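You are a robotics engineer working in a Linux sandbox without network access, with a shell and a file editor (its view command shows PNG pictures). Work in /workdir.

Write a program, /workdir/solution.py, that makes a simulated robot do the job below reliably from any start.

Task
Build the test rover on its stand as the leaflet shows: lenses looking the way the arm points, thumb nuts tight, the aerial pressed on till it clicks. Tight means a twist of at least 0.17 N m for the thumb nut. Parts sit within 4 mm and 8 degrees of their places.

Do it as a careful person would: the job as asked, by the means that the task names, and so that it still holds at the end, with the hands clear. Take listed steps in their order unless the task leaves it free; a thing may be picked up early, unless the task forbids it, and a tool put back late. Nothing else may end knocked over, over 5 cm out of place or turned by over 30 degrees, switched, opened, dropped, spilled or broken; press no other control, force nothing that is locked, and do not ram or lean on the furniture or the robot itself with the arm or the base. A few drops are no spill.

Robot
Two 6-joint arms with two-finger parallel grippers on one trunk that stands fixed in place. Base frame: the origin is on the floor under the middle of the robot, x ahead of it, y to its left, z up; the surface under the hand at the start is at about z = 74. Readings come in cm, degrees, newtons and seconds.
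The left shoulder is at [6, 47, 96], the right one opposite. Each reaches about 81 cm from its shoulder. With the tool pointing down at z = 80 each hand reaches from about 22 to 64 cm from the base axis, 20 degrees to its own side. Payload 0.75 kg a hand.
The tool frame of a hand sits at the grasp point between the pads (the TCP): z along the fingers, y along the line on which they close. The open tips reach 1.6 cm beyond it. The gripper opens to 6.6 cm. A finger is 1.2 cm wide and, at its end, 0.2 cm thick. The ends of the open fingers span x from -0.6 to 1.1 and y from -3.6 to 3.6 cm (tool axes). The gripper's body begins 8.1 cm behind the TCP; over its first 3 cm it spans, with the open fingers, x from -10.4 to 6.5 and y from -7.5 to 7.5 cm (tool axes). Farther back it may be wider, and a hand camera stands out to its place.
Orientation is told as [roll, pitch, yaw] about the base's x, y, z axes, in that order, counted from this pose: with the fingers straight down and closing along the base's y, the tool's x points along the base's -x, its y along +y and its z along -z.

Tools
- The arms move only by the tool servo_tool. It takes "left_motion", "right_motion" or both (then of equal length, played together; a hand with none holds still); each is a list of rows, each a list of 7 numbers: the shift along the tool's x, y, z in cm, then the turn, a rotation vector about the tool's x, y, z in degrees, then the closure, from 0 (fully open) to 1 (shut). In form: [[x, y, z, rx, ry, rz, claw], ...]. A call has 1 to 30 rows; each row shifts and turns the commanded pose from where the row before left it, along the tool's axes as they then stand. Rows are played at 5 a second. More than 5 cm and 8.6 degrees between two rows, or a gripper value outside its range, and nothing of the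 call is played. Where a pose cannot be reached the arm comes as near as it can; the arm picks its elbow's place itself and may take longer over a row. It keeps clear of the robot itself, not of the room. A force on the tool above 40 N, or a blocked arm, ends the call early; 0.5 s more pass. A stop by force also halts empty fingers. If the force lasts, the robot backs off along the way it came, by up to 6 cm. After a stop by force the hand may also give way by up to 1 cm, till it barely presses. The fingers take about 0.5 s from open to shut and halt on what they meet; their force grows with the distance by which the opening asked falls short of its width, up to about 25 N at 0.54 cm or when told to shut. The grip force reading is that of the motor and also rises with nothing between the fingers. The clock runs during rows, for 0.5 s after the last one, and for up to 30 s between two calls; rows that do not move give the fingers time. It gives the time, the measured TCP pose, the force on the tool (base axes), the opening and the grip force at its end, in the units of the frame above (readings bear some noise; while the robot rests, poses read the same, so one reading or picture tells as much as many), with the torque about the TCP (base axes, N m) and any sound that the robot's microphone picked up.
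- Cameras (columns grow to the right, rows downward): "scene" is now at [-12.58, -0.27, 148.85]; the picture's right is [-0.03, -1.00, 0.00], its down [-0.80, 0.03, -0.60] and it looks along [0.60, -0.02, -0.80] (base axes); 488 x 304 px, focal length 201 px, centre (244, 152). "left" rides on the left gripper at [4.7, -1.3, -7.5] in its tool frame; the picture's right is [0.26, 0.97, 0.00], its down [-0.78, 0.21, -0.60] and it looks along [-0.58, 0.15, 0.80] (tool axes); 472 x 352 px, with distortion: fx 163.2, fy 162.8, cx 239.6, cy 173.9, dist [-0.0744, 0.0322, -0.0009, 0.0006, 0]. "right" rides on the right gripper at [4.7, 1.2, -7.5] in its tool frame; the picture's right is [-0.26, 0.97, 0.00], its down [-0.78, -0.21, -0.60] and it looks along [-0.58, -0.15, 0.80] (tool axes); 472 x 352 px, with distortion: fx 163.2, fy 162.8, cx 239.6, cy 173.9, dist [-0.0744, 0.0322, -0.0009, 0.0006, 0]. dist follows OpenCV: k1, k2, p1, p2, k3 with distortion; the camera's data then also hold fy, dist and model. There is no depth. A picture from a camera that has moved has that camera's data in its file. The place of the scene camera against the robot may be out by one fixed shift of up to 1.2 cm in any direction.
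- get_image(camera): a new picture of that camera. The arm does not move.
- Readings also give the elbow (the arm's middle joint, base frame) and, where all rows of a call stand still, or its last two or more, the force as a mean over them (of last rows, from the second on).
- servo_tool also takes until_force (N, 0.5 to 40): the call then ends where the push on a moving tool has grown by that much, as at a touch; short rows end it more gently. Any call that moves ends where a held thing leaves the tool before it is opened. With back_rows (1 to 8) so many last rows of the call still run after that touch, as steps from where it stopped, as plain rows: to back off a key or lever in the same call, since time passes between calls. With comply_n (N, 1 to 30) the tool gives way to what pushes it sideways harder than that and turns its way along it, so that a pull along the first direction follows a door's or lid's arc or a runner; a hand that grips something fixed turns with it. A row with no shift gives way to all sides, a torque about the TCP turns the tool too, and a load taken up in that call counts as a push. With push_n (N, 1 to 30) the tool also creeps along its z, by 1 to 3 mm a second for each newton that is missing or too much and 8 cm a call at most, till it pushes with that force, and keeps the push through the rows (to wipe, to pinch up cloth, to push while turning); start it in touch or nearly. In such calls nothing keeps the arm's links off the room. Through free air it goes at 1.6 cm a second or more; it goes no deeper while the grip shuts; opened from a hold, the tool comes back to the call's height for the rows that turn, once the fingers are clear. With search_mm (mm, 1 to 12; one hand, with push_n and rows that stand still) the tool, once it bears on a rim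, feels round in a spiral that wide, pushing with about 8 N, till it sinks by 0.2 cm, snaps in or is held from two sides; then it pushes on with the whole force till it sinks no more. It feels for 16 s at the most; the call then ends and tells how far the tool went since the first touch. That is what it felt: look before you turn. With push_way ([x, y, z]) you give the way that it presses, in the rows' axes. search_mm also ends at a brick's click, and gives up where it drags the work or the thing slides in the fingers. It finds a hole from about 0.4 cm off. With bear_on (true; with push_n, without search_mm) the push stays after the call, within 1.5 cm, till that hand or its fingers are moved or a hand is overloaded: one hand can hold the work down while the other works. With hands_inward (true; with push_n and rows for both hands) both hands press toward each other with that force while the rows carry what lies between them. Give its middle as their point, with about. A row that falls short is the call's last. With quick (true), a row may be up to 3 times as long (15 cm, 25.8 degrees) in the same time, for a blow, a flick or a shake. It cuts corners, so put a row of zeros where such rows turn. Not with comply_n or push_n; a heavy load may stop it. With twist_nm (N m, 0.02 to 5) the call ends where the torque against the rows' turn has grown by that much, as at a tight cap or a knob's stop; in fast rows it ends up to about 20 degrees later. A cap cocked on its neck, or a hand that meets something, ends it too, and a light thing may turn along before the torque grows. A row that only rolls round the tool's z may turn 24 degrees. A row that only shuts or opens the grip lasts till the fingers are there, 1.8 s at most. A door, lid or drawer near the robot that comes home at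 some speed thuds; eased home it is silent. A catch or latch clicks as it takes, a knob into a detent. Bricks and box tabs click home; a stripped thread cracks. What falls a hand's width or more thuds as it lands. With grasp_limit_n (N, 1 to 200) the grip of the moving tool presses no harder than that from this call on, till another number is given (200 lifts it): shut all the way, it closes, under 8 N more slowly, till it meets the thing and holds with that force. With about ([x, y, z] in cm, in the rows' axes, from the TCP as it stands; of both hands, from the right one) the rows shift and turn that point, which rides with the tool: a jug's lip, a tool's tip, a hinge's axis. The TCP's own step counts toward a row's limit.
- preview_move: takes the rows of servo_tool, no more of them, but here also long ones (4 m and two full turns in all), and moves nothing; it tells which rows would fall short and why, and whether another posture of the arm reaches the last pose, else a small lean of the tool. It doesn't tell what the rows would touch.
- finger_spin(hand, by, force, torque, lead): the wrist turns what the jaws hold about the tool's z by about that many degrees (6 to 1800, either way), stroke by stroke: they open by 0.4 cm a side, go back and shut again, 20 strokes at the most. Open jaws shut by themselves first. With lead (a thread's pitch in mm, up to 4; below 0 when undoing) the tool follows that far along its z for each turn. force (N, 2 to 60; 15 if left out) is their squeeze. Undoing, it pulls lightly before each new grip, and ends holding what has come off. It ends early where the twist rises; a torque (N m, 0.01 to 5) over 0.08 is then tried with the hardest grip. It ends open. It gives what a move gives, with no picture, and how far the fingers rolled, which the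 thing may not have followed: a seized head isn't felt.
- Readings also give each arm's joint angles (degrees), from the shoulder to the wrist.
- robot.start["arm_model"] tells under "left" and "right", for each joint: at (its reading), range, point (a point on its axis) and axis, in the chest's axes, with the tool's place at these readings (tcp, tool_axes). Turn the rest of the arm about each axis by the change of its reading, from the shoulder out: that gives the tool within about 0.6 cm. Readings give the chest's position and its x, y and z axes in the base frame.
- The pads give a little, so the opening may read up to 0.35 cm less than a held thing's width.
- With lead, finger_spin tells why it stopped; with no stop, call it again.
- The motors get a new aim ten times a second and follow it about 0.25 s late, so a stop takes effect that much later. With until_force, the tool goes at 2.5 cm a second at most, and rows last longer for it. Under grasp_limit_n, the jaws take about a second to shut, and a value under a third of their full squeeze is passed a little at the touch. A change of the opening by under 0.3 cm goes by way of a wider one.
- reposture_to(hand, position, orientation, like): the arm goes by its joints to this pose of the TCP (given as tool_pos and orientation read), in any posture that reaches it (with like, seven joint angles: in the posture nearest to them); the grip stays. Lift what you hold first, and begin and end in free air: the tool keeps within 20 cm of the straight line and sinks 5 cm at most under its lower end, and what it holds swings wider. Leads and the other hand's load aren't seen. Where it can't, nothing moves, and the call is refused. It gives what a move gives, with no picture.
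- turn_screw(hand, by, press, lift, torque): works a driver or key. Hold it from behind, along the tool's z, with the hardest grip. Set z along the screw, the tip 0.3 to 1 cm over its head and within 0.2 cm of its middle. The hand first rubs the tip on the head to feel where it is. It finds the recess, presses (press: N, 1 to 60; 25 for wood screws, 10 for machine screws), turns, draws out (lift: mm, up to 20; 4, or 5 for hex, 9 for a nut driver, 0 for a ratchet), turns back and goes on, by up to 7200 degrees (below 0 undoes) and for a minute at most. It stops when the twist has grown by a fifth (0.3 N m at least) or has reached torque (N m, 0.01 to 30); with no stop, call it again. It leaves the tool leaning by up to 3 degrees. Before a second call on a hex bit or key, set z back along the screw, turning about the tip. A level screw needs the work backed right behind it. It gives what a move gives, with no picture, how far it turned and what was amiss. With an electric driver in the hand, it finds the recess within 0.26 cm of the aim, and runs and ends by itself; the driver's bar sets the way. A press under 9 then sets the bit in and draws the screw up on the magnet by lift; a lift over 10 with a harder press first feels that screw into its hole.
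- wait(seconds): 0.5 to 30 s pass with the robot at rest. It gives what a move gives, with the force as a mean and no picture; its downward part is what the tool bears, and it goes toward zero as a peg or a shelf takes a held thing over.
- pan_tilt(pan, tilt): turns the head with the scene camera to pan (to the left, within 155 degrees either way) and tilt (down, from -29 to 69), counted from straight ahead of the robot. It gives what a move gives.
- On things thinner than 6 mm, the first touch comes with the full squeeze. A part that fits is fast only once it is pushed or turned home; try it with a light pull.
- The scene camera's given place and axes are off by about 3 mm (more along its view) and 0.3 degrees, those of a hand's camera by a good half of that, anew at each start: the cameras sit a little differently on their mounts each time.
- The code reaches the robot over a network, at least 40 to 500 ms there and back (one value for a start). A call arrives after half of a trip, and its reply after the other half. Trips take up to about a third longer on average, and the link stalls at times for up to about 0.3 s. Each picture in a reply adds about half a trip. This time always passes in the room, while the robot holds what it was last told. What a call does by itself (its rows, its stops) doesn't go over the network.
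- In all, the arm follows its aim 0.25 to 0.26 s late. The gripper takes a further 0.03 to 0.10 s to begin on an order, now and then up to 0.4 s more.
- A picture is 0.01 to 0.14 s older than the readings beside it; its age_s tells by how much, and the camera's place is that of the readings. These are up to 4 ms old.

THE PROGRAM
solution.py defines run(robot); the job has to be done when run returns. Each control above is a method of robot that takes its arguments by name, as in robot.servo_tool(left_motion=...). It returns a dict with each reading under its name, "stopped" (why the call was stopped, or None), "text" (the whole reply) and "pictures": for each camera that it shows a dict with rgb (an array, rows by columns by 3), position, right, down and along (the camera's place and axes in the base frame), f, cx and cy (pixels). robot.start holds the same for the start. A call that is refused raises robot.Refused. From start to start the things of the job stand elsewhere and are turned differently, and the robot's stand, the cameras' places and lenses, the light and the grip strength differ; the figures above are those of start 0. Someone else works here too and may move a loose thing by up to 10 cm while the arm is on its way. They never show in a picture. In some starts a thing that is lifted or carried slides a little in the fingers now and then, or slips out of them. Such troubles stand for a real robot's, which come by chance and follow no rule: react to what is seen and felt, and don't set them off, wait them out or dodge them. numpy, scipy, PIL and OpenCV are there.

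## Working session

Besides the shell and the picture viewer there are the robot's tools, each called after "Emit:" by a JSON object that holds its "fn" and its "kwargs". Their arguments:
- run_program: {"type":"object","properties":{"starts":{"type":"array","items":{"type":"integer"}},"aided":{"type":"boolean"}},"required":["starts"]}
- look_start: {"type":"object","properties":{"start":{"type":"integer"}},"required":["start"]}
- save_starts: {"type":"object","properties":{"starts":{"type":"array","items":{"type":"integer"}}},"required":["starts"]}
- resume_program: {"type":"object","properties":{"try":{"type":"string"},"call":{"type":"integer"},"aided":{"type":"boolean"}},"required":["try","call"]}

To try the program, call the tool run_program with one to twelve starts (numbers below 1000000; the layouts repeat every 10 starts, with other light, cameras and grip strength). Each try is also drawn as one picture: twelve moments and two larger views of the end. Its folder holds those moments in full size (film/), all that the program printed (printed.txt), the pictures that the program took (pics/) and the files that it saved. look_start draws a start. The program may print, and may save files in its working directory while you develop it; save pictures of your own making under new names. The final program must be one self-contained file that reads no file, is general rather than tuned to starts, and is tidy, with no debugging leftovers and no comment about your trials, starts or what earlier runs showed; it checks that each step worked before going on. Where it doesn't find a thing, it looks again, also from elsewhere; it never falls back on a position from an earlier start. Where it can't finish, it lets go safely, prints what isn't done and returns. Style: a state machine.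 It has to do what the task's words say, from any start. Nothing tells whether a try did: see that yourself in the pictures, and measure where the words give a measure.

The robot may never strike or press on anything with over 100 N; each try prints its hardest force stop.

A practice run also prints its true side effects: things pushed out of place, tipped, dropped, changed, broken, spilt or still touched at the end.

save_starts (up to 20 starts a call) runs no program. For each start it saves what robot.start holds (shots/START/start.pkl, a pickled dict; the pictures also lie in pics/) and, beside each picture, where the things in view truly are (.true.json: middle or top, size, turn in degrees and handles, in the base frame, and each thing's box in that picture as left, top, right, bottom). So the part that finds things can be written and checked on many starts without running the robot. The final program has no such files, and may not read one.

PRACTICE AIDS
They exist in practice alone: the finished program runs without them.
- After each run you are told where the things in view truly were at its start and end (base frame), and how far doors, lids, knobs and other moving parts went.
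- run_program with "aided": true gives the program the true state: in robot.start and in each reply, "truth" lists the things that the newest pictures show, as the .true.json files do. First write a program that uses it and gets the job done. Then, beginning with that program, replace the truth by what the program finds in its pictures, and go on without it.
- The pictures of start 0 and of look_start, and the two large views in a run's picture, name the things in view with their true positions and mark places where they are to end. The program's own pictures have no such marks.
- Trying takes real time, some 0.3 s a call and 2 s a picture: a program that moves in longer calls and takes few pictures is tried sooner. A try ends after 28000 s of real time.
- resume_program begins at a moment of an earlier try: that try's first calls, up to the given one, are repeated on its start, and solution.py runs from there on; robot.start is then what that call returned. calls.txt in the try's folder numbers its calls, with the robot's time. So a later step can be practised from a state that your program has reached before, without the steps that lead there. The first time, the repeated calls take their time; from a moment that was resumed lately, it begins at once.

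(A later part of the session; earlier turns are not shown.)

```bash
cd /workdir; cat src/40_vision.py src/50_arm.py
```

```text
# ---------------------------------------------------------------- pictures

# Corners of the convex pieces of a finger in the tool's frame; y counts out from its inner face.
FINGER_PIECES = (
    [(-0.1, 0, 1.65), (0.85, 0, 1.65), (0.85, 0.15, 1.65), (-0.1, 0.15, 1.65), (-1.35, 0, -5.7),
     (-1.35, 2.4, -5.7), (2.3, 0, -4.2), (2.3, 1.9, -4.2), (2.3, 0, -6), (2.3, 2.4, -6)],
    [(x, y, z) for x, z in ((2.3, -4.2), (3, -4.8), (3.1, -5.4), (2.4, -6)) for y in (0, 2.4)],
    [(x, y, z) for x in (-0.6, 2.3) for y in (0, 2.5) for z in (-6, -8.2)])


class View:
    """An undistorted picture, with the pose of its camera in the bench's frame."""

    def __init__(self, picture, pose):
        self.pose, self.focal = pose, picture["f"]
        self.middle = np.array([picture["cx"], picture["cy"]])
        rgb = np.ascontiguousarray(picture["rgb"], np.uint8)
        self.size = np.array(rgb.shape[1::-1])
        self.open = np.zeros(rgb.shape[:2], np.uint8)
        self.open[2:-2, 2:-2] = 1
        if "dist" in picture:
            ideal = np.array([[self.focal, 0, self.middle[0]], [0, self.focal, self.middle[1]], EZ])
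            lens = ideal.copy()
            lens[1, 1] = picture["fy"]
            maps = cv2.initUndistortRectifyMap(lens, np.array(picture["dist"], float), None, ideal,
                                               rgb.shape[1::-1], cv2.CV_32FC1)
            rgb = cv2.remap(rgb, *maps, cv2.INTER_CUBIC, borderMode=cv2.BORDER_REPLICATE)
        self.rgb = rgb
        self.tones = tones(rgb)

    @property
    def centre(self):
        return self.pose[:3, 3]

    def hide_fingers(self, mount, width, margin=2):
        """Marks what the hand itself covers; mount is the camera's pose in the tool's frame."""
        covered = np.zeros_like(self.open)
        for side, piece in itertools.product((-1, 1), FINGER_PIECES):
            local = carry(inverse(mount), (piece + EY * width / 2) * (1, side, 1))
            pixels = local[:, :2] / np.maximum(local[:, 2:], 0.2) * self.focal + self.middle
            cv2.fillConvexPoly(covered, cv2.convexHull(np.rint(pixels).astype(np.int32)), 1)
        covered[-35:] = 1
        disc = cv2.getStructuringElement(cv2.MORPH_ELLIPSE, (2 * margin + 1,) * 2)
        self.open &= 1 - cv2.dilate(covered, disc)

    def hide_balls(self, centres, radii):
        sight = centres - self.centre
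        first = unit(np.cross(sight, self.pose[:3, 0]))
        second, around = np.cross(unit(sight), first), np.arange(8)[:, None, None] * np.pi / 4
        pixels, depth = self.project(centres + radii[:, None] * (np.cos(around) * first + np.sin(around) * second))
        for n in np.flatnonzero(depth.min(0) > 1):
            cv2.fillConvexPoly(self.open, np.rint(pixels[:, n]).astype(np.int32), 0)

    def project(self, points):
        """Pixels and depths of points."""
        local = (points - self.centre) @ self.pose[:3, :3]
        depth = local[..., 2]
        return local[..., :2] / np.maximum(depth, 1e-3)[..., None] * self.focal + self.middle, depth

    def rays(self, pixels):
        flat = (np.asarray(pixels) - self.middle) / self.focal
        return unit(np.concatenate([flat, np.ones_like(flat[..., :1])], -1)) @ self.pose[:3, :3].T

    def pick(self, image, pixels):
        """The image's values at the nearest pixels."""
        pixels = np.clip(pixels + 0.5, 0, self.size - 1).astype(int)
        return image[pixels[..., 1], pixels[..., 0]]

    def shows(self, pixels):
        return self.pick(self.open, pixels) > 0


MIX = np.float32([[0.33, 0.34, 0.33], [1, -1, 0], [0.5, 0.5, -1]])


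def tones(rgb):
    """Brightness and two colour differences, in which dark things keep their contrast."""
    return ((np.asarray(rgb, np.float32) + 10) / 265) ** 0.7 @ MIX.T


PAINT_TONES = tones([(128, 128, 128), (100, 110, 122), (175, 176, 172), (195, 195, 190),
                     (185, 187, 190), (42, 42, 43), (205, 165, 45), (205, 178, 45), (220, 110, 45),
                     (170, 35, 35), (45, 135, 60), (50, 90, 175), (35, 45, 105), (90, 75, 55)])


class Contour:
    """The visible model edges of some bodies in a view, and the picture's edges across them."""

    def __init__(self, view, bodies, scenery, reach, spacing=3):
        parts = []
        for n, body in enumerate(bodies):
            points, tangents, lines = body.shape.outline(carry(inverse(body.pose), view.centre))
            parts.append((np.full(len(lines), n), points, carry(body.pose, points),
                          tangents @ body.pose[:3, :3].T, lines + 4096 * n + 2048))
        owner, local, points, tangents, lines = (np.concatenate(p) for p in zip(*parts))
        pixels, depth = view.project(points)
        keep = np.flatnonzero((depth > 1) & view.shows(pixels))
        along = view.project(points[keep] + 0.01 * tangents[keep])[0] - pixels[keep]
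        across = unit(along[:, ::-1] * (1, -1))
        cell = np.where(abs(along[:, 0]) > abs(along[:, 1]), pixels[keep, 0] // spacing,
                        pixels[keep, 1] // spacing + 500) + 1000 * (along.sum(1) > 0)
        first = np.unique(lines[keep] * 2000 + cell, return_index=True)[1]
        keep, across = keep[first], across[first]
        scene = Scene(list(bodies) + [b for b in scenery if b not in bodies], view.centre)
        sight = points[keep] - view.centre
        seen = scene.cast(unit(sight))[0] > norm(sight, axis=1) - 0.06
        keep, across = keep[seen], across[seen]
        self.view, self.bodies, self.across = view, bodies, across
        self.owner, self.local, self.pixels = owner[keep], local[keep], pixels[keep]
        self.lines = np.unique(lines[keep], return_inverse=True)[1]
        self.paints = [scene.paint[scene.cast(view.rays(self.pixels + side * across))[1]]
                       for side in (-1, 1)]
        self.dev = [np.concatenate([b.dev[k] for b in bodies])[keep] for k in (0, 1)] if hasattr(bodies[0], "dev") else None  # DEV
        self.steps = np.arange(-reach, reach + 0.1, 0.5)
        self.contrast, self.places = np.zeros(0), self.steps
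        self.strength = self._strengths() if len(keep) else np.zeros((0, len(self.steps)))
        self.worth = (0.4 + 0.6 * self.contrast) / (1 + np.bincount(self.lines)[self.lines] / 12)

    def _strengths(self):
        """How well each step across each edge looks like the edge that is expected there."""
        steps = np.r_[self.steps[0] - 0.5, self.steps, self.steps[-1] + 0.5]
        spots = (self.pixels[:, None] + steps[:, None] * self.across[:, None]).astype(np.float32)
        aside = (self.across[:, None, ::-1] * (1, -1)).astype(np.float32)
        profile = sum(cv2.remap(self.view.tones, spots + k * aside, None, cv2.INTER_CUBIC)
                      for k in (-1, 0, 1)) / 3
        change = profile[:, 2:] - profile[:, :-2]
        size = norm(change, axis=2)
        expected = PAINT_TONES[self.paints[1]] - PAINT_TONES[self.paints[0]]
        expected[(self.paints[0] == UNKNOWN) | (self.paints[1] == UNKNOWN)] = 0
        self.contrast = np.minimum(norm(expected, axis=1) / 0.2, 1)
        agreement = np.einsum("nsk,nk->ns", change, unit(expected)) / (size + 1e-6)
        trust = 1 - self.contrast[:, None] * (1 - np.clip(agreement + 0.3, 0.02, 1))
        before, after = np.roll(size, 1, 1), np.roll(size, -1, 1)
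        peak = (size > before) & (size >= after) & self.view.shows(spots[:, 1:-1])
        peak[:, [0, -1]] = False
        bend = np.minimum(before + after - 2 * size, -1e-6)
        self.places = self.steps + np.where(peak, 0.25 * (before - after) / bend, 0)
        return peak * trust * size ** 2 / (size ** 2 + 0.025 ** 2)

    def gearing(self):
        """The edge points, the pixels that they have moved across, and those they move for a cm."""
        poses = np.array([b.pose for b in self.bodies])[self.owner]
        points = np.einsum("nij,nj->ni", poses[:, :3, :3], self.local) + poses[:, :3, 3]
        pixels, depth = self.view.project(points)
        slant = ((pixels - self.view.middle) * self.across).sum(1)
        pull = np.c_[self.across * self.view.focal, -slant] / np.maximum(depth, 1)[:, None]
        return points, ((pixels - self.pixels) * self.across).sum(1), pull @ self.view.pose[:3, :3].T

    def match(self, moved, blur):
        """The errors of the edge points in pixels, and their weights."""
        errors = self.places - moved[:, None]
        votes = self.strength * np.exp(-0.5 * (errors / np.reshape(blur, (-1, 1))) ** 2)
        total = votes.sum(1)
        self.support = total / (total + 0.3)
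        return (votes * errors).sum(1) / (total + 1e-9), self.support * self.worth

    def backing(self, body=None):
        """The share of a body's clear edges that the picture shows, and the number of their points."""
        clear = self.contrast * (self.owner == self.bodies.index(body) if body else 1)
        return clear @ self.support / (0.75 * clear.sum() + 1e-6), clear.sum()


class Fit:
    """Moves views and bodies, within their joint doubt, till model edges lie on the pictures' edges."""

    def __init__(self, things, doubt):
        self.slots = {thing: slice(6 * n, 6 * n + 6) for n, thing in enumerate(things)}
        self.starts = {thing: (thing.pose, thing.centre) for thing in things}
        self.doubt, self.stiffness, self.twists = doubt, np.linalg.inv(doubt), np.zeros(len(doubt))

    def move(self, change):
        self.twists = self.twists + change
        for thing, (pose, centre) in self.starts.items():
            thing.pose = screw(self.twists[self.slots[thing]], centre) @ pose

    def undo(self):
        for thing, (pose, _) in self.starts.items():
            thing.pose = pose

    def rows(self, contour):
        """How far each edge point moves across its edge with each twist, and how far it has moved."""
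        points, moved, pull = contour.gearing()
        rows = np.zeros((len(points), len(self.twists)))
        movers = [(body, contour.owner == n, 1) for n, body in enumerate(contour.bodies)]
        for thing, own, sign in movers + [(contour.view, slice(None), -1)]:
            if thing in self.slots:
                lever = np.cross(points[own] - thing.centre, pull[own])
                rows[own, self.slots[thing]] = sign * np.hstack([lever, pull[own]])
        return rows, moved

    def scatter(self, rows):
        """The doubt of each edge point, in pixels."""
        return np.sqrt(((rows @ self.doubt) * rows).sum(1))

    def search(self, contour, thing):
        """Tries many poses of one thing, in rounds that close in on the best of them."""
        (rows, moved), slot = self.rows(contour), self.slots[thing]
        if len(rows) < 8:
            return
        follow = self.doubt[:, slot] @ np.linalg.inv(np.linalg.cholesky(self.doubt[slot, slot])).T
        rows = np.float32(rows @ follow)
        width, tries = np.median(norm(rows, axis=1)), RANDOM.normal(size=(1500, 6))
        for blur in np.maximum(width * np.array([0.4, 0.3, 0.2, 0.15]), 1.2):
            bell = np.exp(-0.5 * (np.subtract.outer(contour.steps, contour.steps) / blur) ** 2)
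            merit = np.log(0.2 + np.minimum(contour.strength @ bell, 1)) * contour.worth[:, None]
            steps = np.float32(2 * tries) @ rows.T + np.float32(2 * (moved - contour.steps[0]) + 0.5)
            steps = np.clip(steps, 0, len(bell) - 1).astype(np.int32) + len(bell) * np.arange(len(rows))
            scores = np.float32(merit).take(steps).sum(1) - 0.5 * (tries ** 2).sum(1)
            best = tries[np.argsort(-scores)[:20]]
            tries = np.vstack([best, RANDOM.multivariate_normal(best[:5].mean(0), np.cov(best.T), 400)])
        self.move(follow @ best[:3].mean(0))
        self.doubt = self.doubt - follow @ follow.T * (1 - min(1.5 / width, 1) ** 2)

    def settle(self, contours, shares, finest):
        """Takes a step for each share of the points' doubt, by which their edges are blurred."""
        scatters = [self.scatter(self.rows(contour)[0]) for contour in contours]
        for share in shares:
            matrix, vector = self.stiffness.copy(), -self.stiffness @ self.twists
            for contour, scatter in zip(contours, scatters):
                rows, moved = self.rows(contour)
                blur = np.hypot(finest, share * np.minimum(scatter, 6))
                errors, weights = contour.match(moved, blur)
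                weighted = rows.T * (weights / (0.7 * blur) ** 2)
                matrix += weighted @ rows
                vector += weighted @ errors
            self.doubt = np.linalg.inv(matrix)
            self.move(1.2 * self.doubt @ vector)

    def run(self, first):
        """Fits a view and its bodies from coarse to fine; gives the last contour."""
        view, bodies, (rows, _) = first.view, first.bodies, self.rows(first)
        for thing in self.slots:
            own = slice(None) if thing is view else first.owner == bodies.index(thing)
            width = np.median(np.r_[0, self.scatter(rows[own])])
            if width > 3:
                reach = int(min(2.5 * width, 30))
                self.search(Contour(view, bodies if thing is view else [thing], bodies, reach, 6), thing)
        self.settle([Contour(view, bodies, (), 7, 5)], (1, 0.7, 0.5, 0.3), 1)
        contour = Contour(view, bodies, (), 3)
        self.settle([contour], (2, 1, 0), 0.7)
        return contour


# ---------------------------------------------------------------- the arms

UPPER_ARM, FOREARM, HAND, ELBOW_SET = 30.59, 30.0, 19.98, 11.25
LOWEST = np.array([-100, -95, 24, -165, 10, -168])
HIGHEST = np.array([100, 67, 150, 165, 121, 168])
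PARKED = np.array([0, -25, 100, 0, 100, 0.])
WIDE_OPEN = 6.6
# A joint stays this far behind its aim for friction, and by so much for each N m of weight.
FRICTION = np.array([0.25, 0.65, 0.5, 0.15, 0.15, 0.35])
SAG = np.array([0, -0.08, 0.03, 0, -0.5, 0])


def links(joints):
    """The frames of upper arm, forearm and tool, counted from the shoulder."""
    waist, shoulder, elbow, roll, wrist, spin = np.moveaxis(joints, -1, 0)
    upper = turn(EZ, waist) @ turn(EY, shoulder + ELBOW_SET)
    fore = upper @ shift(z=UPPER_ARM) @ turn(EY, elbow - ELBOW_SET) @ turn(EZ, roll)
    return upper, fore, fore @ shift(z=FOREARM) @ turn(EY, wrist) @ turn(EZ, spin) @ shift(z=HAND)


def joints_for(tool):
    """The joint angles that bring the tool to a pose, or stretch the arm toward it."""
    x, y, z = np.moveaxis(tool[..., :3, 3] - HAND * tool[..., :3, 2], -1, 0)
    span = np.sqrt(x * x + y * y + z * z)
    waist, slant = np.arctan2(y, x), np.arccos(z / span)
    upper, fore = (np.arccos(np.clip((a * a + span * span - b * b) / (2 * a * span), -1, 1))
                   for a, b in ((UPPER_ARM, FOREARM), (FOREARM, UPPER_ARM)))
    upper, fore = slant - upper - np.radians(ELBOW_SET), slant + fore
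    x, y, z = np.moveaxis(tool[..., :3, :3], (-2, -1), (0, 1))
    x, y = np.cos(waist) * x + np.sin(waist) * y, np.cos(waist) * y - np.sin(waist) * x
    x, z = np.cos(fore) * x - np.sin(fore) * z, np.sin(fore) * x + np.cos(fore) * z
    return np.degrees(np.stack([waist, upper, fore - upper, np.arctan2(y[2], x[2]),
                                np.arccos(np.clip(z[2], -1, 1)), np.arctan2(z[1], -z[0])], -1))


def loads(joints):
    """The torques of the arm's own weight on its joints, in N m."""
    waist, shoulder, elbow, roll, wrist, _ = np.radians(np.moveaxis(joints, -1, 0))
    out, up = np.sin(shoulder + elbow), np.cos(shoulder + elbow)
    on_elbow = 3.4 * out + 0.8 * (out * np.cos(wrist) + up * np.sin(wrist) * np.cos(roll))
    return np.stack([0 * waist, on_elbow + 5.7 * np.sin(shoulder + np.radians(ELBOW_SET)), on_elbow,
                     -0.8 * out * np.sin(wrist) * np.sin(roll),
                     0.8 * (up * np.sin(wrist) + out * np.cos(wrist) * np.cos(roll)), 0 * waist], -1)


def strain(joints):
    """A cost that grows toward the ends of the joints' ranges, and is endless beyond them."""
    room = np.minimum(joints - LOWEST, HIGHEST - joints)
    cost = (np.maximum(1 - room / (10, 8, 24, 60, 15, 25), 0) ** 2).sum(-1)
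    return np.where(room.min(-1) > 0, 4 * cost, np.inf)


def finger_balls():
    balls = []
    for z in (1.5, 1.1, 0.6, 0, -0.7, -1.5, -2.5, -3.7, -5.2, -7):
        radius = min(0.12 + 0.155 * (1.65 - z), 1.3)
        back, front = min(-0.5, -0.4 + 0.17 * z), min(0.9 + 0.32 * (1.65 - z), 3.1)
        for x in np.linspace(back + radius, front - radius, 3 if z > -2 else 2):
            balls.append((x, 1.15 * radius, z, 1.15 * radius))
    return np.array(balls)


FINGER_BALLS = finger_balls()
HAND_BALLS = np.array(
    [(x, y, -10, 2.3) for x in (-1.3, 1.3) for y in (-5.7, -2.9, 0, 2.9, 5.7)]
    + [(5, y, -8.7, 2) for y in (-1.2, 1.2)] + [(-8.3, y, -11.8, 3) for y in (-1, 1)]
    + [(-4.6, 0, -12.5, 3), (0, 0, -13.5, 4), (0, 0, -17, 3.8), (0, 0, -20, 3.8)])
FOREARM_BALLS = np.array([(0, 0, z, 3.8) for z in (0, 5, 10, 15, 20, 25)])


def hand_balls(width):
    """Balls (x, y, z, radius) that cover the hand at this opening, in the tool's frame."""
    finger = FINGER_BALLS + (0, width / 2, 0, 0)
    return np.vstack([finger, finger * (1, -1, 1, 1), HAND_BALLS])


def camera_pose(picture):
    axes = np.transpose([picture["right"], picture["down"], picture["along"]])
    return frame(Rotation.from_matrix(axes).as_matrix(), picture["position"])


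class Arm:
    """One arm: its readings, and the errors by which its true pose differs from them.

    The rows of `errors` are the joints' offsets, their give under load, and twists of the arm's
    root, of the camera on its mount and of the tool. The last holds only near the present posture.
    """

    DRIFT = spread(0.35, 0.1)
    DOUBT = block_diag(np.diag([1, 1, 1, 9, 4, 7]), np.diag([1e-6, 0.01, 0.03, 0.5, 0.5, 1e-6]),
                       spread(0.5, 1.1), spread(0.2, 0.17), DRIFT)

    def __init__(self, side, start, base):
        self.side, self.shoulder = side, shift(6, 47 if side == "left" else -47, 96)
        self.root, self.errors = base @ self.shoulder, np.zeros((5, 6))
        self.read(start)
        self.mount = inverse(self.shoulder @ links(self.joints)[2]) @ camera_pose(start["pictures"][side])
        self.aim, self.claw, self.bias = self.joints, 0.0, np.zeros(6)
        self.seen_at = self.joints
        self.part = self.grip = None

    def read(self, reply):
        angles = Rotation.from_euler("xyz", reply[self.side + "_orientation"], degrees=True)
        tool = frame(angles.as_matrix() * (-1, 1, -1), reply[self.side + "_tool_pos"])
        self.joints = joints_for(inverse(self.shoulder) @ tool)
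        self.width = reply[self.side + "_gripper_width"]

    def read_picture(self, picture):
        self.joints = joints_for(inverse(self.shoulder) @ camera_pose(picture) @ inverse(self.mount))

    def frames(self, joints, errors=None):
        """The true frames of forearm, tool and camera on the bench."""
        offsets, give, root, mount, drift = np.moveaxis(self.errors if errors is None else errors, -2, 0)
        _, fore, tool = links(joints + offsets + give * loads(joints))
        root = self.root @ screw(root)
        tool = root @ tool @ screw(drift)
        return root @ fore, tool, tool @ self.mount @ screw(mount)

    @property
    def tool(self):
        return self.frames(self.joints)[1]

    def solve(self, tool):
        """The readings at which the tool truly has this pose on the bench."""
        offsets, give, root, _, drift = self.errors
        joints = joints_for(inverse(self.root @ screw(root)) @ tool @ inverse(screw(drift))) - offsets
        joints -= give * loads(joints)
        return (joints + 180) % 360 - 180

    def aim_for(self, joints, change):
        """The aim that brings joints, which move by this change, to these angles."""
        return joints + SAG * loads(joints) + self.bias + FRICTION * np.tanh(change / (0.3 * FRICTION))

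    @property
    def lean(self):
        """How far the aim is from the middle of the band in which friction holds the joints."""
        return self.aim - self.aim_for(self.joints, 0)

    def learn_bias(self, change):
        """Takes note of where a motion through free air has left the joints."""
        moved = abs(change) > 0.3 * FRICTION
        self.bias += self.lean - np.where(moved, FRICTION * np.sign(change), np.clip(self.lean, -FRICTION, FRICTION))

    def sway(self, link, pivot):
        """How the tool (1) or the camera (2) twists about a pivot with each of the errors."""
        nudged = self.errors + 1e-5 * np.eye(30).reshape(30, 5, 6)
        motions = self.frames(self.joints, nudged)[link] @ inverse(self.frames(self.joints)[link])
        return np.c_[motions[:, (2, 0, 1), (1, 2, 0)], carry(motions, pivot) - pivot].T / 1e-5

    def balls(self, joints, width, laden=False):
        """Centres and radii of balls that cover hand and forearm and, if laden, what the hand holds."""
        fore, tool, _ = self.frames(joints)
        hand = hand_balls(width)
        if laden and self.part:
            hand = np.vstack([hand, np.pad(carry(inverse(self.grip), self.part.shape.hull), ((0, 0), (0, 1)))])
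        return (np.concatenate([carry(tool, hand[:, :3]), carry(fore, FOREARM_BALLS[:, :3])], -2),
                np.r_[hand[:, 3], FOREARM_BALLS[:, 3]])
```

```bash
cd /workdir; cat src/55_parts.py src/60_world.py src/65_find.py
```

```text
# ---------------------------------------------------------------- the parts and the leaflet's steps

# A place where two fingers can hold a part: its middle, the line of closing, its width and a cost.
Hold = namedtuple("Hold", "point line width cost")
PAD = shift(-0.3, 0, 0)
PLAY = 1.1


def across(line, width, points, cost=0):
    return [Hold(np.array(point, float), line, width, cost) for point in points]


def around(width, points, cost=0, step=15):
    return [hold for line in turn(EZ, np.arange(0, 180, step))[:, :3, 0] for hold in across(line, width, points, cost)]


class Kind:
    """A kind of part: how it can be held, the turn that leaves it the same, and how deep it goes in."""

    def __init__(self, name, solids, holds, same_after, depth, stands=False, homes=()):
        self.name, self.shape, self.holds = name, Shape(solids), holds
        self.twins = turn(EZ, np.arange(0, 360, same_after))
        self.depth, self.stands, self.homes = depth, stands, list(homes)

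    @cached_property
    def grips(self):
        """Poses of the tool in the part's frame, with the widths and costs of these grips."""
        poses, widths, costs, alone = [], [], [], [Body(self.name, self.shape, np.eye(4))]
        for hold in self.holds:
            closing = frame(position=hold.point) @ inverse(upright(hold.line)) @ turn(EX, (90, -90))
            deep = (closing[:, None] @ turn(EY, np.arange(0, 360, 15)) @ PAD).reshape(-1, 4, 4)
            balls = hand_balls(hold.width + 0.4)
            for depth, cost in ((0.2, 0), (0.7, 0.5), (1.2, 1.5)):
                tools = deep @ shift(z=-depth)
                gaps = clearance(alone, carry(tools, balls[:, :3]), balls[:, 3] * 1.1, 0.5)
                poses.append(tools[gaps > 0.05])
                widths += [hold.width] * len(poses[-1])
                costs += [hold.cost + cost] * len(poses[-1])
        return np.concatenate(poses), np.array(widths), np.array(costs, float)


class Part(Body):
    def __init__(self, kind, pose):
        super().__init__(kind.name, kind.shape, pose)
        self.kind, self.job, self.misses = kind, None, 0


SIDES = (-1, 1)
CHASSIS = Kind("chassis", chassis_model(),
               across(EY, 0.3, [(x, y * 4.85, 3.1) for x in (-2.6, 2.6) for y in SIDES])
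               + across(EX, 0.3, [(x * 9.85, y * 2.7, 3.1) for x in SIDES for y in SIDES], 4), 360, 1.1, True)
LEG = Kind("wheel leg", leg_model(),
           around(2.15, [(0, -3.9, 1.1)]) + across(EZ, 2.7, [(0, -4.1, 0.5)], 2)
           + across(EY, 2.7, [(1.6 * x, -3.9, 1.6 * z - 4.8) for x, z, _ in turn(EZ, range(0, 360, 45))[:, :3, 0]], 3),
           360, 2.0, homes=[shift(4 + 0.8 * x, y, 8.27) @ turn(EZ, 90 * x) for x in SIDES for y in (24, 32, 40)])
BATTERY = Kind("battery", battery_model(),
               across(EY, 3.6, [(0, 0, 1.9)]) + across(EY, 3.6, [(x * 1.9, 0, 1.9) for x in SIDES], 1.5)
               + across(EZ, 2.9, [(x * 1.9, 0, 1.43) for x in (-1, 0, 1)], 2), 180, 0.7, True)
COMPUTER = Kind("computer", computer_model(),
                across(EY, 4.2, [(0, 0, 1.5)]) + across(EX, 5.2, [(0, 0, 1.5)], 1)
                + across(EY, 4.2, [(x * 1.5, 0, 1.5) for x in SIDES], 1.5)
                + across(EZ, 2.9, [(0, 0, 1.43)], 2), 180, 0.7, True)
CORER = Kind("coring arm", arm_model(),
             around(1.8, [(0, -2.1, 1.2)]) + around(1.8, [(0, -6, 1)], 3, 30)
             + across(EZ, 2.85, [(0, -2.1, 0.83)], 1) + across(EX, 1.3, [(0, -0.3, 0.3)], 4), 360, 1.9)
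DECK = Kind("deck", deck_model(),
            across(EX, 2.65, [(0, 0, 1.4)]) + across(EY, 2.3, [(0, 0, 1.4)])
            + across(EZ, 0.3, [(x * 3.2, y * 5.5, 0.1) for x in SIDES for y in SIDES], 6), 360, 1.9, True)
NUT = Kind("thumb nut", nut_model(), around(2, [(0, 0, 0.75)]) + across(EZ, 1.2, [(0, 0, 0.6)], 5), 30, 0, True)
WING = Kind("solar wing", wing_model(),
            across(EX, 3, [(0, 0, 0.9)]) + across(EY, 2.1, [(0, 0, 1.1)], 1)
            + across(EZ, 0.2, [(x * 5.1, y, 0.36) for x in SIDES for y in (-2.3, -4)] + [(0, -6, 0.36)], 5),
            360, 1.4, homes=[shift(-5.7, y, 1.65) @ turn(EZ, -90) for y in (-24.5, -39)])
MAST = Kind("mast", mast_model(),
            around(1.4, [(0, 0, 4)], 0, 30) + around(1.4, [(0, 0, 8.4)], 1, 30)
            + around(1.8, [(0, 0, 10.1)], 3, 45), 90, 1.5, homes=[shift(-17, 16)])
WHIP = Kind("red aerial", whip_model(),
            around(1.55, [(0, 0, 1.1)]) + around(0.4, [(0, 0, 4.5)], 6, 30), 30, 0.8, homes=[shift(-16.96, -8, 0.47)])
DISH = Kind("dish", dish_model(), around(1.35, [(0, 0, 2.5)]) + around(5, [(0, 0, 4.3)], 2, 30), 30, 1.3)
HEAD = Kind("camera head", head_model(),
            across(EX, 2.8, [(0, 0, 2.7)], 1) + across(EY, 5.4, [(0, 0, 2.3)])
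            + across(EX, 3.6, [(0.4, y * 1.7, 2.3) for y in SIDES], 2)
            + across(EZ, 2, [(0, y * 2, 2.26) for y in SIDES], 3), 360, 1.2, True)

# A part's place: the kind of part that it goes onto (none for the stand), and its pose on that.
Job = namedtuple("Job", "kind onto x y z yaw")
LEAFLET = [
    [Job(CHASSIS, None, *STAND_AT, 4.5, -90)],
    [Job(LEG, CHASSIS, x, y * 5.53, 3.67, 90 + 90 * y) for x in (-7.8, 0, 7.8) for y in SIDES],
    [Job(BATTERY, CHASSIS, -4, 0, 0.23, 0), Job(COMPUTER, CHASSIS, 3.8, 0, 0.23, 0)],
    [Job(CORER, CHASSIS, 10.53, 0, 3.67, 90)],
    [Job(DECK, CHASSIS, 0, 0, 4.27, 0)],
    [Job(NUT, CHASSIS, x * 8.6, 0, 6.1, 0) for x in SIDES],
    [Job(WING, DECK, 0, y * 5.01, 1.64, 90 + 90 * y) for y in SIDES],
    [Job(MAST, DECK, 5, -3, 0.3, 0), Job(WHIP, DECK, -4.5, -3.4, 0.3, 0), Job(DISH, DECK, -4.5, 3.04, 0.3, 0)],
    [Job(HEAD, MAST, 0, 0, 10.4, 0)]]


# ---------------------------------------------------------------- what the robot believes

RESTING = spread((0.4, 0.4, 2), (0.15, 0.15, 0.04))
PER_PICTURE = spread(0.15, 0.015)


class World:
    """The poses of the parts and the errors of the arms, with their joint doubt (a Kalman filter)."""

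    def __init__(self, arms):
        self.fixed = [Body(model.__name__, Shape(model()), np.eye(4))
                      for model in (table_model, stand_model, rack_model, holders_model)]
        self.beyond = Body("beyond", Shape(beyond_solids(), 5), np.eye(4))
        self.arms, self.parts, self.slots, self.doubt = arms, [], {}, np.zeros((0, 0))
        for arm in arms:
            self.restart(arm, arm.DOUBT)

    def restart(self, thing, doubt):
        """Gives a thing a doubt that is not bound up with that of others."""
        if thing not in self.slots:
            self.slots[thing] = slice(len(self.doubt), len(self.doubt) + len(doubt))
            self.doubt = block_diag(self.doubt, doubt)
        slot = self.slots[thing]
        self.doubt[slot], self.doubt[:, slot] = 0, 0
        self.doubt[slot, slot] = doubt

    def add(self, part, doubt):
        self.parts.append(part)
        self.restart(part, doubt)

    def remove(self, part):
        gone = self.slots.pop(part)
        self.parts.remove(part)
        self.doubt = np.delete(np.delete(self.doubt, gone, 0), gone, 1)
        for thing, slot in self.slots.items():
            if slot.start > gone.start:
                self.slots[thing] = slice(slot.start - 6, slot.stop - 6)

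    def lacks(self, kind):
        return sum(job.kind is kind for step in LEAFLET for job in step) - sum(part.kind is kind for part in self.parts)

    def loosen(self, parts, doubt):
        """Allows for a motion that the parts may have made together."""
        gearing = np.zeros((len(self.doubt), 6))
        for part in parts:
            gearing[self.slots[part]] = np.eye(6)
            gearing[self.slots[part]][3:, :3] = skew(parts[0].centre - part.centre)
        self.doubt += gearing @ doubt @ gearing.T

    def holder(self, part):
        return next((arm for arm in self.arms if arm.part is part), None)

    def other(self, arm):
        return self.arms[arm is self.arms[0]]

    def obstacles(self, *without):
        return self.fixed + [self.beyond] + [part for part in self.parts if part not in without]

    def follow_hands(self):
        for arm in self.arms:
            if arm.part:
                arm.part.pose = arm.tool @ inverse(arm.grip)

    def forget_drift(self, arm):
        kept = np.exp(-0.02 - abs(arm.joints - arm.seen_at).max() / 60)
        slot = slice(self.slots[arm].stop - 6, self.slots[arm].stop)
        arm.errors[-1] *= kept
        self.doubt[slot] *= kept
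        self.doubt[:, slot] *= kept
        self.doubt[slot, slot] += (1 - kept ** 2) * arm.DRIFT
        arm.seen_at = arm.joints

    def view_from(self, arm, picture):
        arm.read_picture(picture)
        for each in self.arms:
            self.forget_drift(each)
        self.follow_hands()
        _, tool, camera = arm.frames(arm.joints)
        view, other = View(picture, camera), self.other(arm)
        view.hide_fingers(inverse(tool) @ camera, arm.width, 5)
        view.hide_balls(*other.balls(other.joints, other.width))
        return view

    def observe(self, arm, view):
        """Learns from a hand's picture. Gives its contour, or None where it fits nowhere."""
        first = Contour(view, self.fixed + self.parts, (), 1, 6)
        counts = np.bincount(first.owner, minlength=len(first.bodies))[len(self.fixed):]
        parts = [part for part, count in zip(self.parts, counts) if count > 8]
        gearing = np.zeros((6 + 6 * len(parts), len(self.doubt)))
        gearing[:6, self.slots[arm]] = arm.sway(2, view.centre)
        for rows, part in zip(gearing[6:].reshape(-1, 6, len(self.doubt)), parts):
            holder = self.holder(part)
            rows[:, self.slots[part]] = np.kron(np.eye(2), holder.tool[:3, :3] if holder else np.eye(3))
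            if holder:
                rows[:, self.slots[holder]] = holder.sway(1, part.centre)
        tries = []
        for extra in (0, 0.05, 0.3, 0.3, 1):
            doubt = self.doubt.copy()
            doubt[self.slots[arm], self.slots[arm]] += extra * arm.DOUBT
            before = gearing @ doubt @ gearing.T + np.kron(np.eye(1 + len(parts)), PER_PICTURE)
            fit = Fit([view] + parts, before)
            contour = fit.run(first)
            tries.append((contour.backing()[0] - 0.05 * (extra > 0), view.pose, doubt, before, fit, contour))
            fit.undo()
            if tries[-1][0] > 0.65:
                break
        backing, pose, doubt, before, fit, contour = max(tries, key=lambda found: found[0])
        if backing < 0.5:
            return None
        gain = doubt @ gearing.T @ fit.stiffness
        doubt -= gain @ (before - fit.doubt) @ gain.T
        view.pose, self.doubt = pose, (doubt + doubt.T) / 2
        self.correct(gain @ fit.twists)
        for part in parts:
            backing, count = contour.backing(part)
            if count > 20:
                part.misses = part.misses + (backing < 0.35) if backing < 0.55 else 0
        return contour

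    def correct(self, change):
        for part in self.parts:
            holder, twist = self.holder(part), change[self.slots[part]]
            if holder:
                holder.grip = holder.grip @ inverse(screw(twist, carry(inverse(holder.grip), part.shape.middle)))
            else:
                part.pose = screw(twist, part.centre) @ part.pose
        for arm in self.arms:
            arm.errors += change[self.slots[arm]].reshape(5, 6)
        self.follow_hands()


# ---------------------------------------------------------------- finding things

# For each paint, as logarithms against the mat: brightness, red less green, yellow less blue;
# then the scatter of the brightness, and that of the colour along and across its own hue.
TINTS = np.array([
    (0, 0.1, 0.2, 1.5, 1, 1), (-0.05, 0, 0, 0.3, 0.025, 0.02), (0.42, 0.05, 0.11, 0.2, 0.025, 0.025),
    (0.4, 0.07, 0.13, 0.4, 0.04, 0.025), (0.4, 0.06, 0.09, 0.45, 0.035, 0.025), (-1, 0.06, 0.09, 0.6, 0.045, 0.03),
    (0.15, 0.25, 1.1, 0.5, 0.5, 0.06), (0.2, 0.21, 1.1, 0.5, 0.35, 0.06), (0, 0.58, 1, 0.6, 0.45, 0.12),
    (-0.5, 1.15, 0.7, 0.45, 0.35, 0.1), (-0.35, -0.7, 0.28, 0.45, 0.32, 0.07), (-0.1, -0.3, -0.6, 0.4, 0.3, 0.06),
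    (-0.25, -0.1, -0.5, 0.5, 0.38, 0.05), (-0.1, 0.11, 0.21, 0.4, 0.15, 0.04)])
GREY = np.array([0.055, 0.1])
LOOSE, VIEWED = spread(5, 0.35), spread(0.2, 0.15)
Sighting = namedtuple("Sighting", "score sure backing pose doubt")


def find_bench(picture, bodies):
    """The pose of the robot's base on the bench, from the yellow stand in the scene camera's picture."""
    camera = camera_pose(picture)
    view, found = View(picture, camera), []
    _, red, yellow = np.moveaxis(view.tones, -1, 0)
    _, _, stats, middles = cv2.connectedComponentsWithStats(np.uint8((yellow > 0.2) & (abs(red) < 0.4 * yellow)))
    for ray in view.rays(middles[1 + np.argsort(-stats[1:, 4])[:4]]):
        stand = camera[:3, 3] + ray * (MAT_HEIGHT + 4 - camera[2, 3]) / ray[2]
        for _ in range(3):
            view.pose = shift(*STAND_AT, 4) @ shift(*-stand) @ camera
            Fit([view], spread((0.3, 0.3, 2), (2, 3, 1))).run(Contour(view, bodies, (), 1, 6))
            contour = Fit([view], spread((0.1, 0.1, 1), 1)).run(Contour(view, bodies, (), 1, 6))
            found.append((contour.backing()[0] + contour.backing(bodies[1])[0], camera @ inverse(view.pose)))
        backing, bench = max(found, key=lambda pair: pair[0])
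        if backing > 1.1:
            return inverse(frame((upright(bench[:3, 2]) @ bench)[:3, :3], bench[:3, 3]))
    return None


class Evidence:
    """The odds of each paint at every other pixel of a view, and what known bodies put there."""

    def __init__(self, view, bodies):
        self.view, self.bodies = view, []
        self.rays = view.rays(np.moveaxis(np.mgrid[:view.size[1]:2, :view.size[0]:2][::-1], 0, -1) + 0.5)
        self.depth = np.where(view.open[::2, ::2], np.inf, 0)
        self.paint = np.full(self.depth.shape, UNKNOWN)
        for body in bodies:
            self.cover(body)
        light = np.log(cv2.resize(np.float32(view.rgb), self.depth.shape[::-1], interpolation=cv2.INTER_AREA) + 10)
        tint, plain = light @ MIX.T, np.isin(self.paint, (MAT, TABLE, WHITE))
        tint -= np.median(np.vstack([tint[0, :1], tint[plain] - TINTS[self.paint[plain], :3]]), axis=0)
        odds = []
        for mean, scatter in TINTS.reshape(-1, 2, 3):
            a, b = unit(mean[1:] - GREY)
            off = (tint - np.float32(mean)) @ np.float32(np.array([EX, (0, a, -b), (0, b, a)]) / scatter)
            odds.append((1 + (off * off).sum(-1) / 7) ** -5 / np.float32(scatter.prod()))
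        self.odds = np.log(odds / np.max(odds, axis=0) + 0.03)
        self.odds[UNKNOWN] = -0.7

    def cast(self, body):
        """The pixels at which a body would show, with its depths and paints there."""
        sight = body.centre - self.view.centre
        room = sight @ sight - body.shape.radius ** 2
        rows, columns = np.nonzero((self.rays @ sight > np.sqrt(abs(room))) | (room < 0))
        scene = Scene([body], self.view.centre)
        depth, met = scene.cast(self.rays[rows, columns])
        front = depth < self.depth[rows, columns]
        return (rows[front], columns[front]), depth[front], scene.paint[met[front]]

    def cover(self, body):
        where, depth, paint = self.cast(body)
        self.depth[where], self.paint[where] = depth, UNKNOWN if body.name == "beyond" else paint
        self.bodies.append(body)

    def gains(self, paint, where):
        return self.odds[(paint, *where)] - self.odds[(self.paint[where], *where)]

    def quick_scores(self, shape, poses):
        """How much better each pose of a shape explains the colours, from a few points of it."""
        directions, points, paints, areas = shape.sights
        local = np.float32(inverse(self.view.pose) @ poses)
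        sight = np.einsum("ni,nij->nj", carry(local, shape.middle), local[:, :3, :3])
        nearest = (sight @ directions.T).argmin(1)
        x, y, z = (local[:, :3, :3] @ points[nearest] + local[:, :3, 3:]).swapaxes(0, 1)
        where = tuple(np.clip((v / np.maximum(z, 0.1) * self.view.focal + middle + 0.5) / 2, 0, size - 1).astype(int)
                      for v, middle, size in zip((y, x), self.view.middle[::-1].tolist(), self.depth.shape))
        seen = np.sqrt(x * x + y * y + z * z) < self.depth[where] + 0.3
        return (seen * self.gains(paints[nearest], where)).mean(1) * areas[nearest]

    def seeds(self, kind, count):
        """Poses in which a part would show its paints at pixels that nothing explains yet."""
        shape, pixels = kind.shape, tuple(np.indices(self.depth.shape))
        points, _, paints = shape.faces
        own, ground = np.unique(paints), self.view.centre[:2] - self.rays[..., :2] * (self.view.centre[2] - 2) / self.rays[..., 2:]
        near = (ground > TABLE_SPAN[0]).all(-1) & (ground < TABLE_SPAN[1]).all(-1) & (self.rays[..., 2] < -0.3)
        odd = np.array([cv2.erode(np.uint8(near & (self.depth > 0) & (self.gains(paint, pixels) > 0.6)), np.ones((2, 2)))
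                        for paint in own])
        if not odd.any():
            return np.zeros((0, 4, 4))
        blobs = cv2.connectedComponents(odd.reshape(-1, odd.shape[2]))[1][odd.reshape(-1, odd.shape[2]) > 0]
        paint, rows, columns = np.nonzero(odd)
        weights = np.bincount(blobs)[blobs] ** -0.3 * self.gains(own[paint], (rows, columns)) ** 2
        weights /= np.bincount(paint, weights)[paint]
        chosen = RANDOM.choice(len(blobs), count, p=weights / weights.sum())
        spots = np.array([RANDOM.choice(points[paints == each], count) for each in own])[paint[chosen], range(count)]
        beds, chances = shape.beds
        lying, manner = beds[RANDOM.choice(len(beds), count, p=chances)], RANDOM.random(count)
        lying[manner < 0.3] = shift(z=-shape.low[2])
        lying[manner > 0.8] = screw(RANDOM.normal((0, 0, 0, 0, 0, 4), (0.5, 0.5, 0, 0, 0, 3), (count, 6))[manner > 0.8]) @ lying[manner > 0.8]
        poses = frame(position=np.outer(RANDOM.random(count) < 0.3, -EZ)) @ turn(EZ, RANDOM.uniform(0, 360, count)) @ lying
        spots, rays = (poses @ np.c_[spots, np.ones(count)][..., None])[:, :3, 0], self.rays[rows[chosen], columns[chosen]]
        return frame(position=self.view.centre - spots + rays * (spots - self.view.centre)[:, 2:] / rays[:, 2:]) @ poses


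def ground_under(points):
    return np.where(((points[..., :2] > MAT_SPAN[0]) & (points[..., :2] < MAT_SPAN[1])).all(-1), 0, -1)


def distinct(kind, poses, count, degrees=35):
    """The first so many poses that differ from those before them."""
    centres, left, chosen = carry(poses, kind.shape.middle), np.ones(len(poses), bool), []
    while left.any() and len(chosen) < count:
        chosen.append(left.argmax())
        angles = angle_between((poses[chosen[-1]] @ kind.twins)[:, None], poses).min(0)
        left &= (angles > degrees) | (norm(centres - centres[chosen[-1]], axis=1) > kind.shape.radius / 2)
    return poses[chosen]


def likely_poses(kind, seeds, evidence):
    """The poses that explain the colours best, from seeds that are improved in rounds."""
    shape = kind.shape

    def scores(poses):
        corners = carry(poses, shape.hull[:25])
        gaps = (corners[..., 2] - ground_under(corners)).min(1)
        total = sum(each.quick_scores(shape, poses) for each in evidence)
        return total - abs(total) * np.interp(gaps, (-2, -0.3, 0.3, 1.5, 12), (1, 0, 0, 0.1, 0.2))

    if not len(seeds):
        return seeds
    poses = seeds[np.argsort(-scores(seeds))[:600]]
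    for size, count in ((1, 24), (0.8, 20), (0.6, 16), (0.5, 12), (0.35, 10), (0.25, 8), (0.15, 8)):
        poses = distinct(kind, poses, count)
        twists = size * RANDOM.normal(0, (0.12, 0.12, 0.25, 0.6, 0.6, 0.3), (len(poses), 50, 6))
        twists[:, 0], twists[:, :20, (0, 1, 5)] = 0, 0
        centres = frame(position=carry(poses, shape.middle))[:, None]
        tries = centres @ screw(twists) @ inverse(centres) @ poses[:, None]
        merits = scores(tries.reshape(-1, 4, 4)).reshape(len(poses), -1)
        poses = tries[range(len(poses)), merits.argmax(1)][np.argsort(-merits.max(1))]
    return distinct(kind, poses, 4)


def at_rest(kind, pose):
    """The pose near this one in which the part sits in its holder or lies flat, if there is one."""
    centre = carry(pose, kind.shape.middle)
    for home in kind.homes:
        homes = home @ kind.twins
        if norm(carry(home, kind.shape.middle) - centre) < 1 and angle_between(homes, pose).min() < 47:
            return homes[angle_between(homes, pose).argmin()]
    beds, chances = kind.shape.beds
    ups = beds[:, 2, :3] @ pose[:3, :3].T
    for up in ups[(chances > 0.02) & (ups[:, 2] > 0.96)]:
        flat = shift(*centre) @ upright(up) @ shift(*-centre) @ pose
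        points = carry(flat, kind.shape.edges)
        lowest, levels = points[:, 2].min(), ground_under(points[points[:, 2] < points[:, 2].min() + 0.1])
        if abs(lowest - levels.max()) < 0.7 and np.mean(levels == levels.max()) > 0.5:
            return shift(z=levels.max() - lowest) @ flat
    return None


def examine(kind, pose, doubt, evidence):
    """Fits a part's edges from this pose on, and tells how well the pictures bear it out."""
    part = Part(kind, pose)
    fit = Fit([part] + [each.view for each in evidence], block_diag(doubt, *[VIEWED] * len(evidence)))
    for reach, shares, finest in ((7, (1, 0.7, 0.5), 1), (4, (2, 1, 0.5), 0.9), (3, (1, 0), 0.8)):
        contours = [Contour(each.view, [part], each.bodies, reach) for each in evidence]
        fit.settle(contours, shares, finest)
    score, tally, pose = 0, np.zeros(5), part.pose
    shown = [inverse(each.view.pose) @ pose for each in evidence]
    fit.undo()
    for each, contour, local in zip(evidence, contours, shown):
        where, _, paint = each.cast(Part(kind, each.view.pose @ local))
        gain, (backing, count) = each.gains(paint, where).sum(), contour.backing()
        score += gain + 8 * (contour.support - 0.4) @ (0.4 + 0.6 * contour.contrast)
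        tally += backing * count, count, each.odds[(paint, *where)].sum(), gain, len(paint)
    backing, (odds, gain) = tally[0] / (tally[1] + 3), tally[2:4] / (tally[4] + 5)
    DEV.append((backing, odds, gain, tally[1]))  # DEV
    return Sighting(score, backing > 0.6 and odds > -1.3 and gain > max(2.4 - 3 * backing, 0), backing, pose, fit.doubt[:6, :6])


def sight(kind, evidence, expected=()):
    """The best sighting of one more part of this kind, or None."""
    found, shape = [], kind.shape

    def clearest(pose):
        merits = [each.quick_scores(shape, pose[None])[0] / norm(each.view.centre - pose[:3, 3]) for each in evidence]
        return [evidence[n] for n in np.argsort(merits)[-3:] if merits[n] > 0]

    def consider(poses):
        for pose, some in zip(poses, map(clearest, poses)):
            if some:
                loose = examine(kind, pose, LOOSE, some)
                found.append(loose._replace(score=0.85 * loose.score))
                rest = at_rest(kind, loose.pose)
                if rest is not None:
                    still = examine(kind, rest, RESTING, some)
                    found.append(still._replace(score=still.score * (1.1 if rest[2, 2] > 0.99 else 1)))

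    def best():
        return max(found, key=lambda sighting: (sighting.sure, sighting.score), default=None)

    for home, some in zip(kind.homes, map(clearest, kind.homes)):
        sighting = some and examine(kind, home, RESTING, some)
        if sighting and sighting.sure:
            found.append(sighting._replace(score=1.2 * sighting.score))
            if sighting.backing > 0.75:
                return sighting
    consider(expected)
    consider(likely_poses(kind, np.concatenate([each.seeds(kind, 6000 // len(evidence)) for each in evidence]), evidence))
    if found:
        pivots = frame(position=RANDOM.uniform(shape.low, shape.high, (80, 1, 3)))
        turned = best().pose @ pivots @ frame(Rotation.create_group("O").as_matrix()[1:]) @ inverse(pivots)
        consider(likely_poses(kind, turned.reshape(-1, 4, 4), clearest(best().pose) or evidence))
    return best()
DEV = []  # DEV
```

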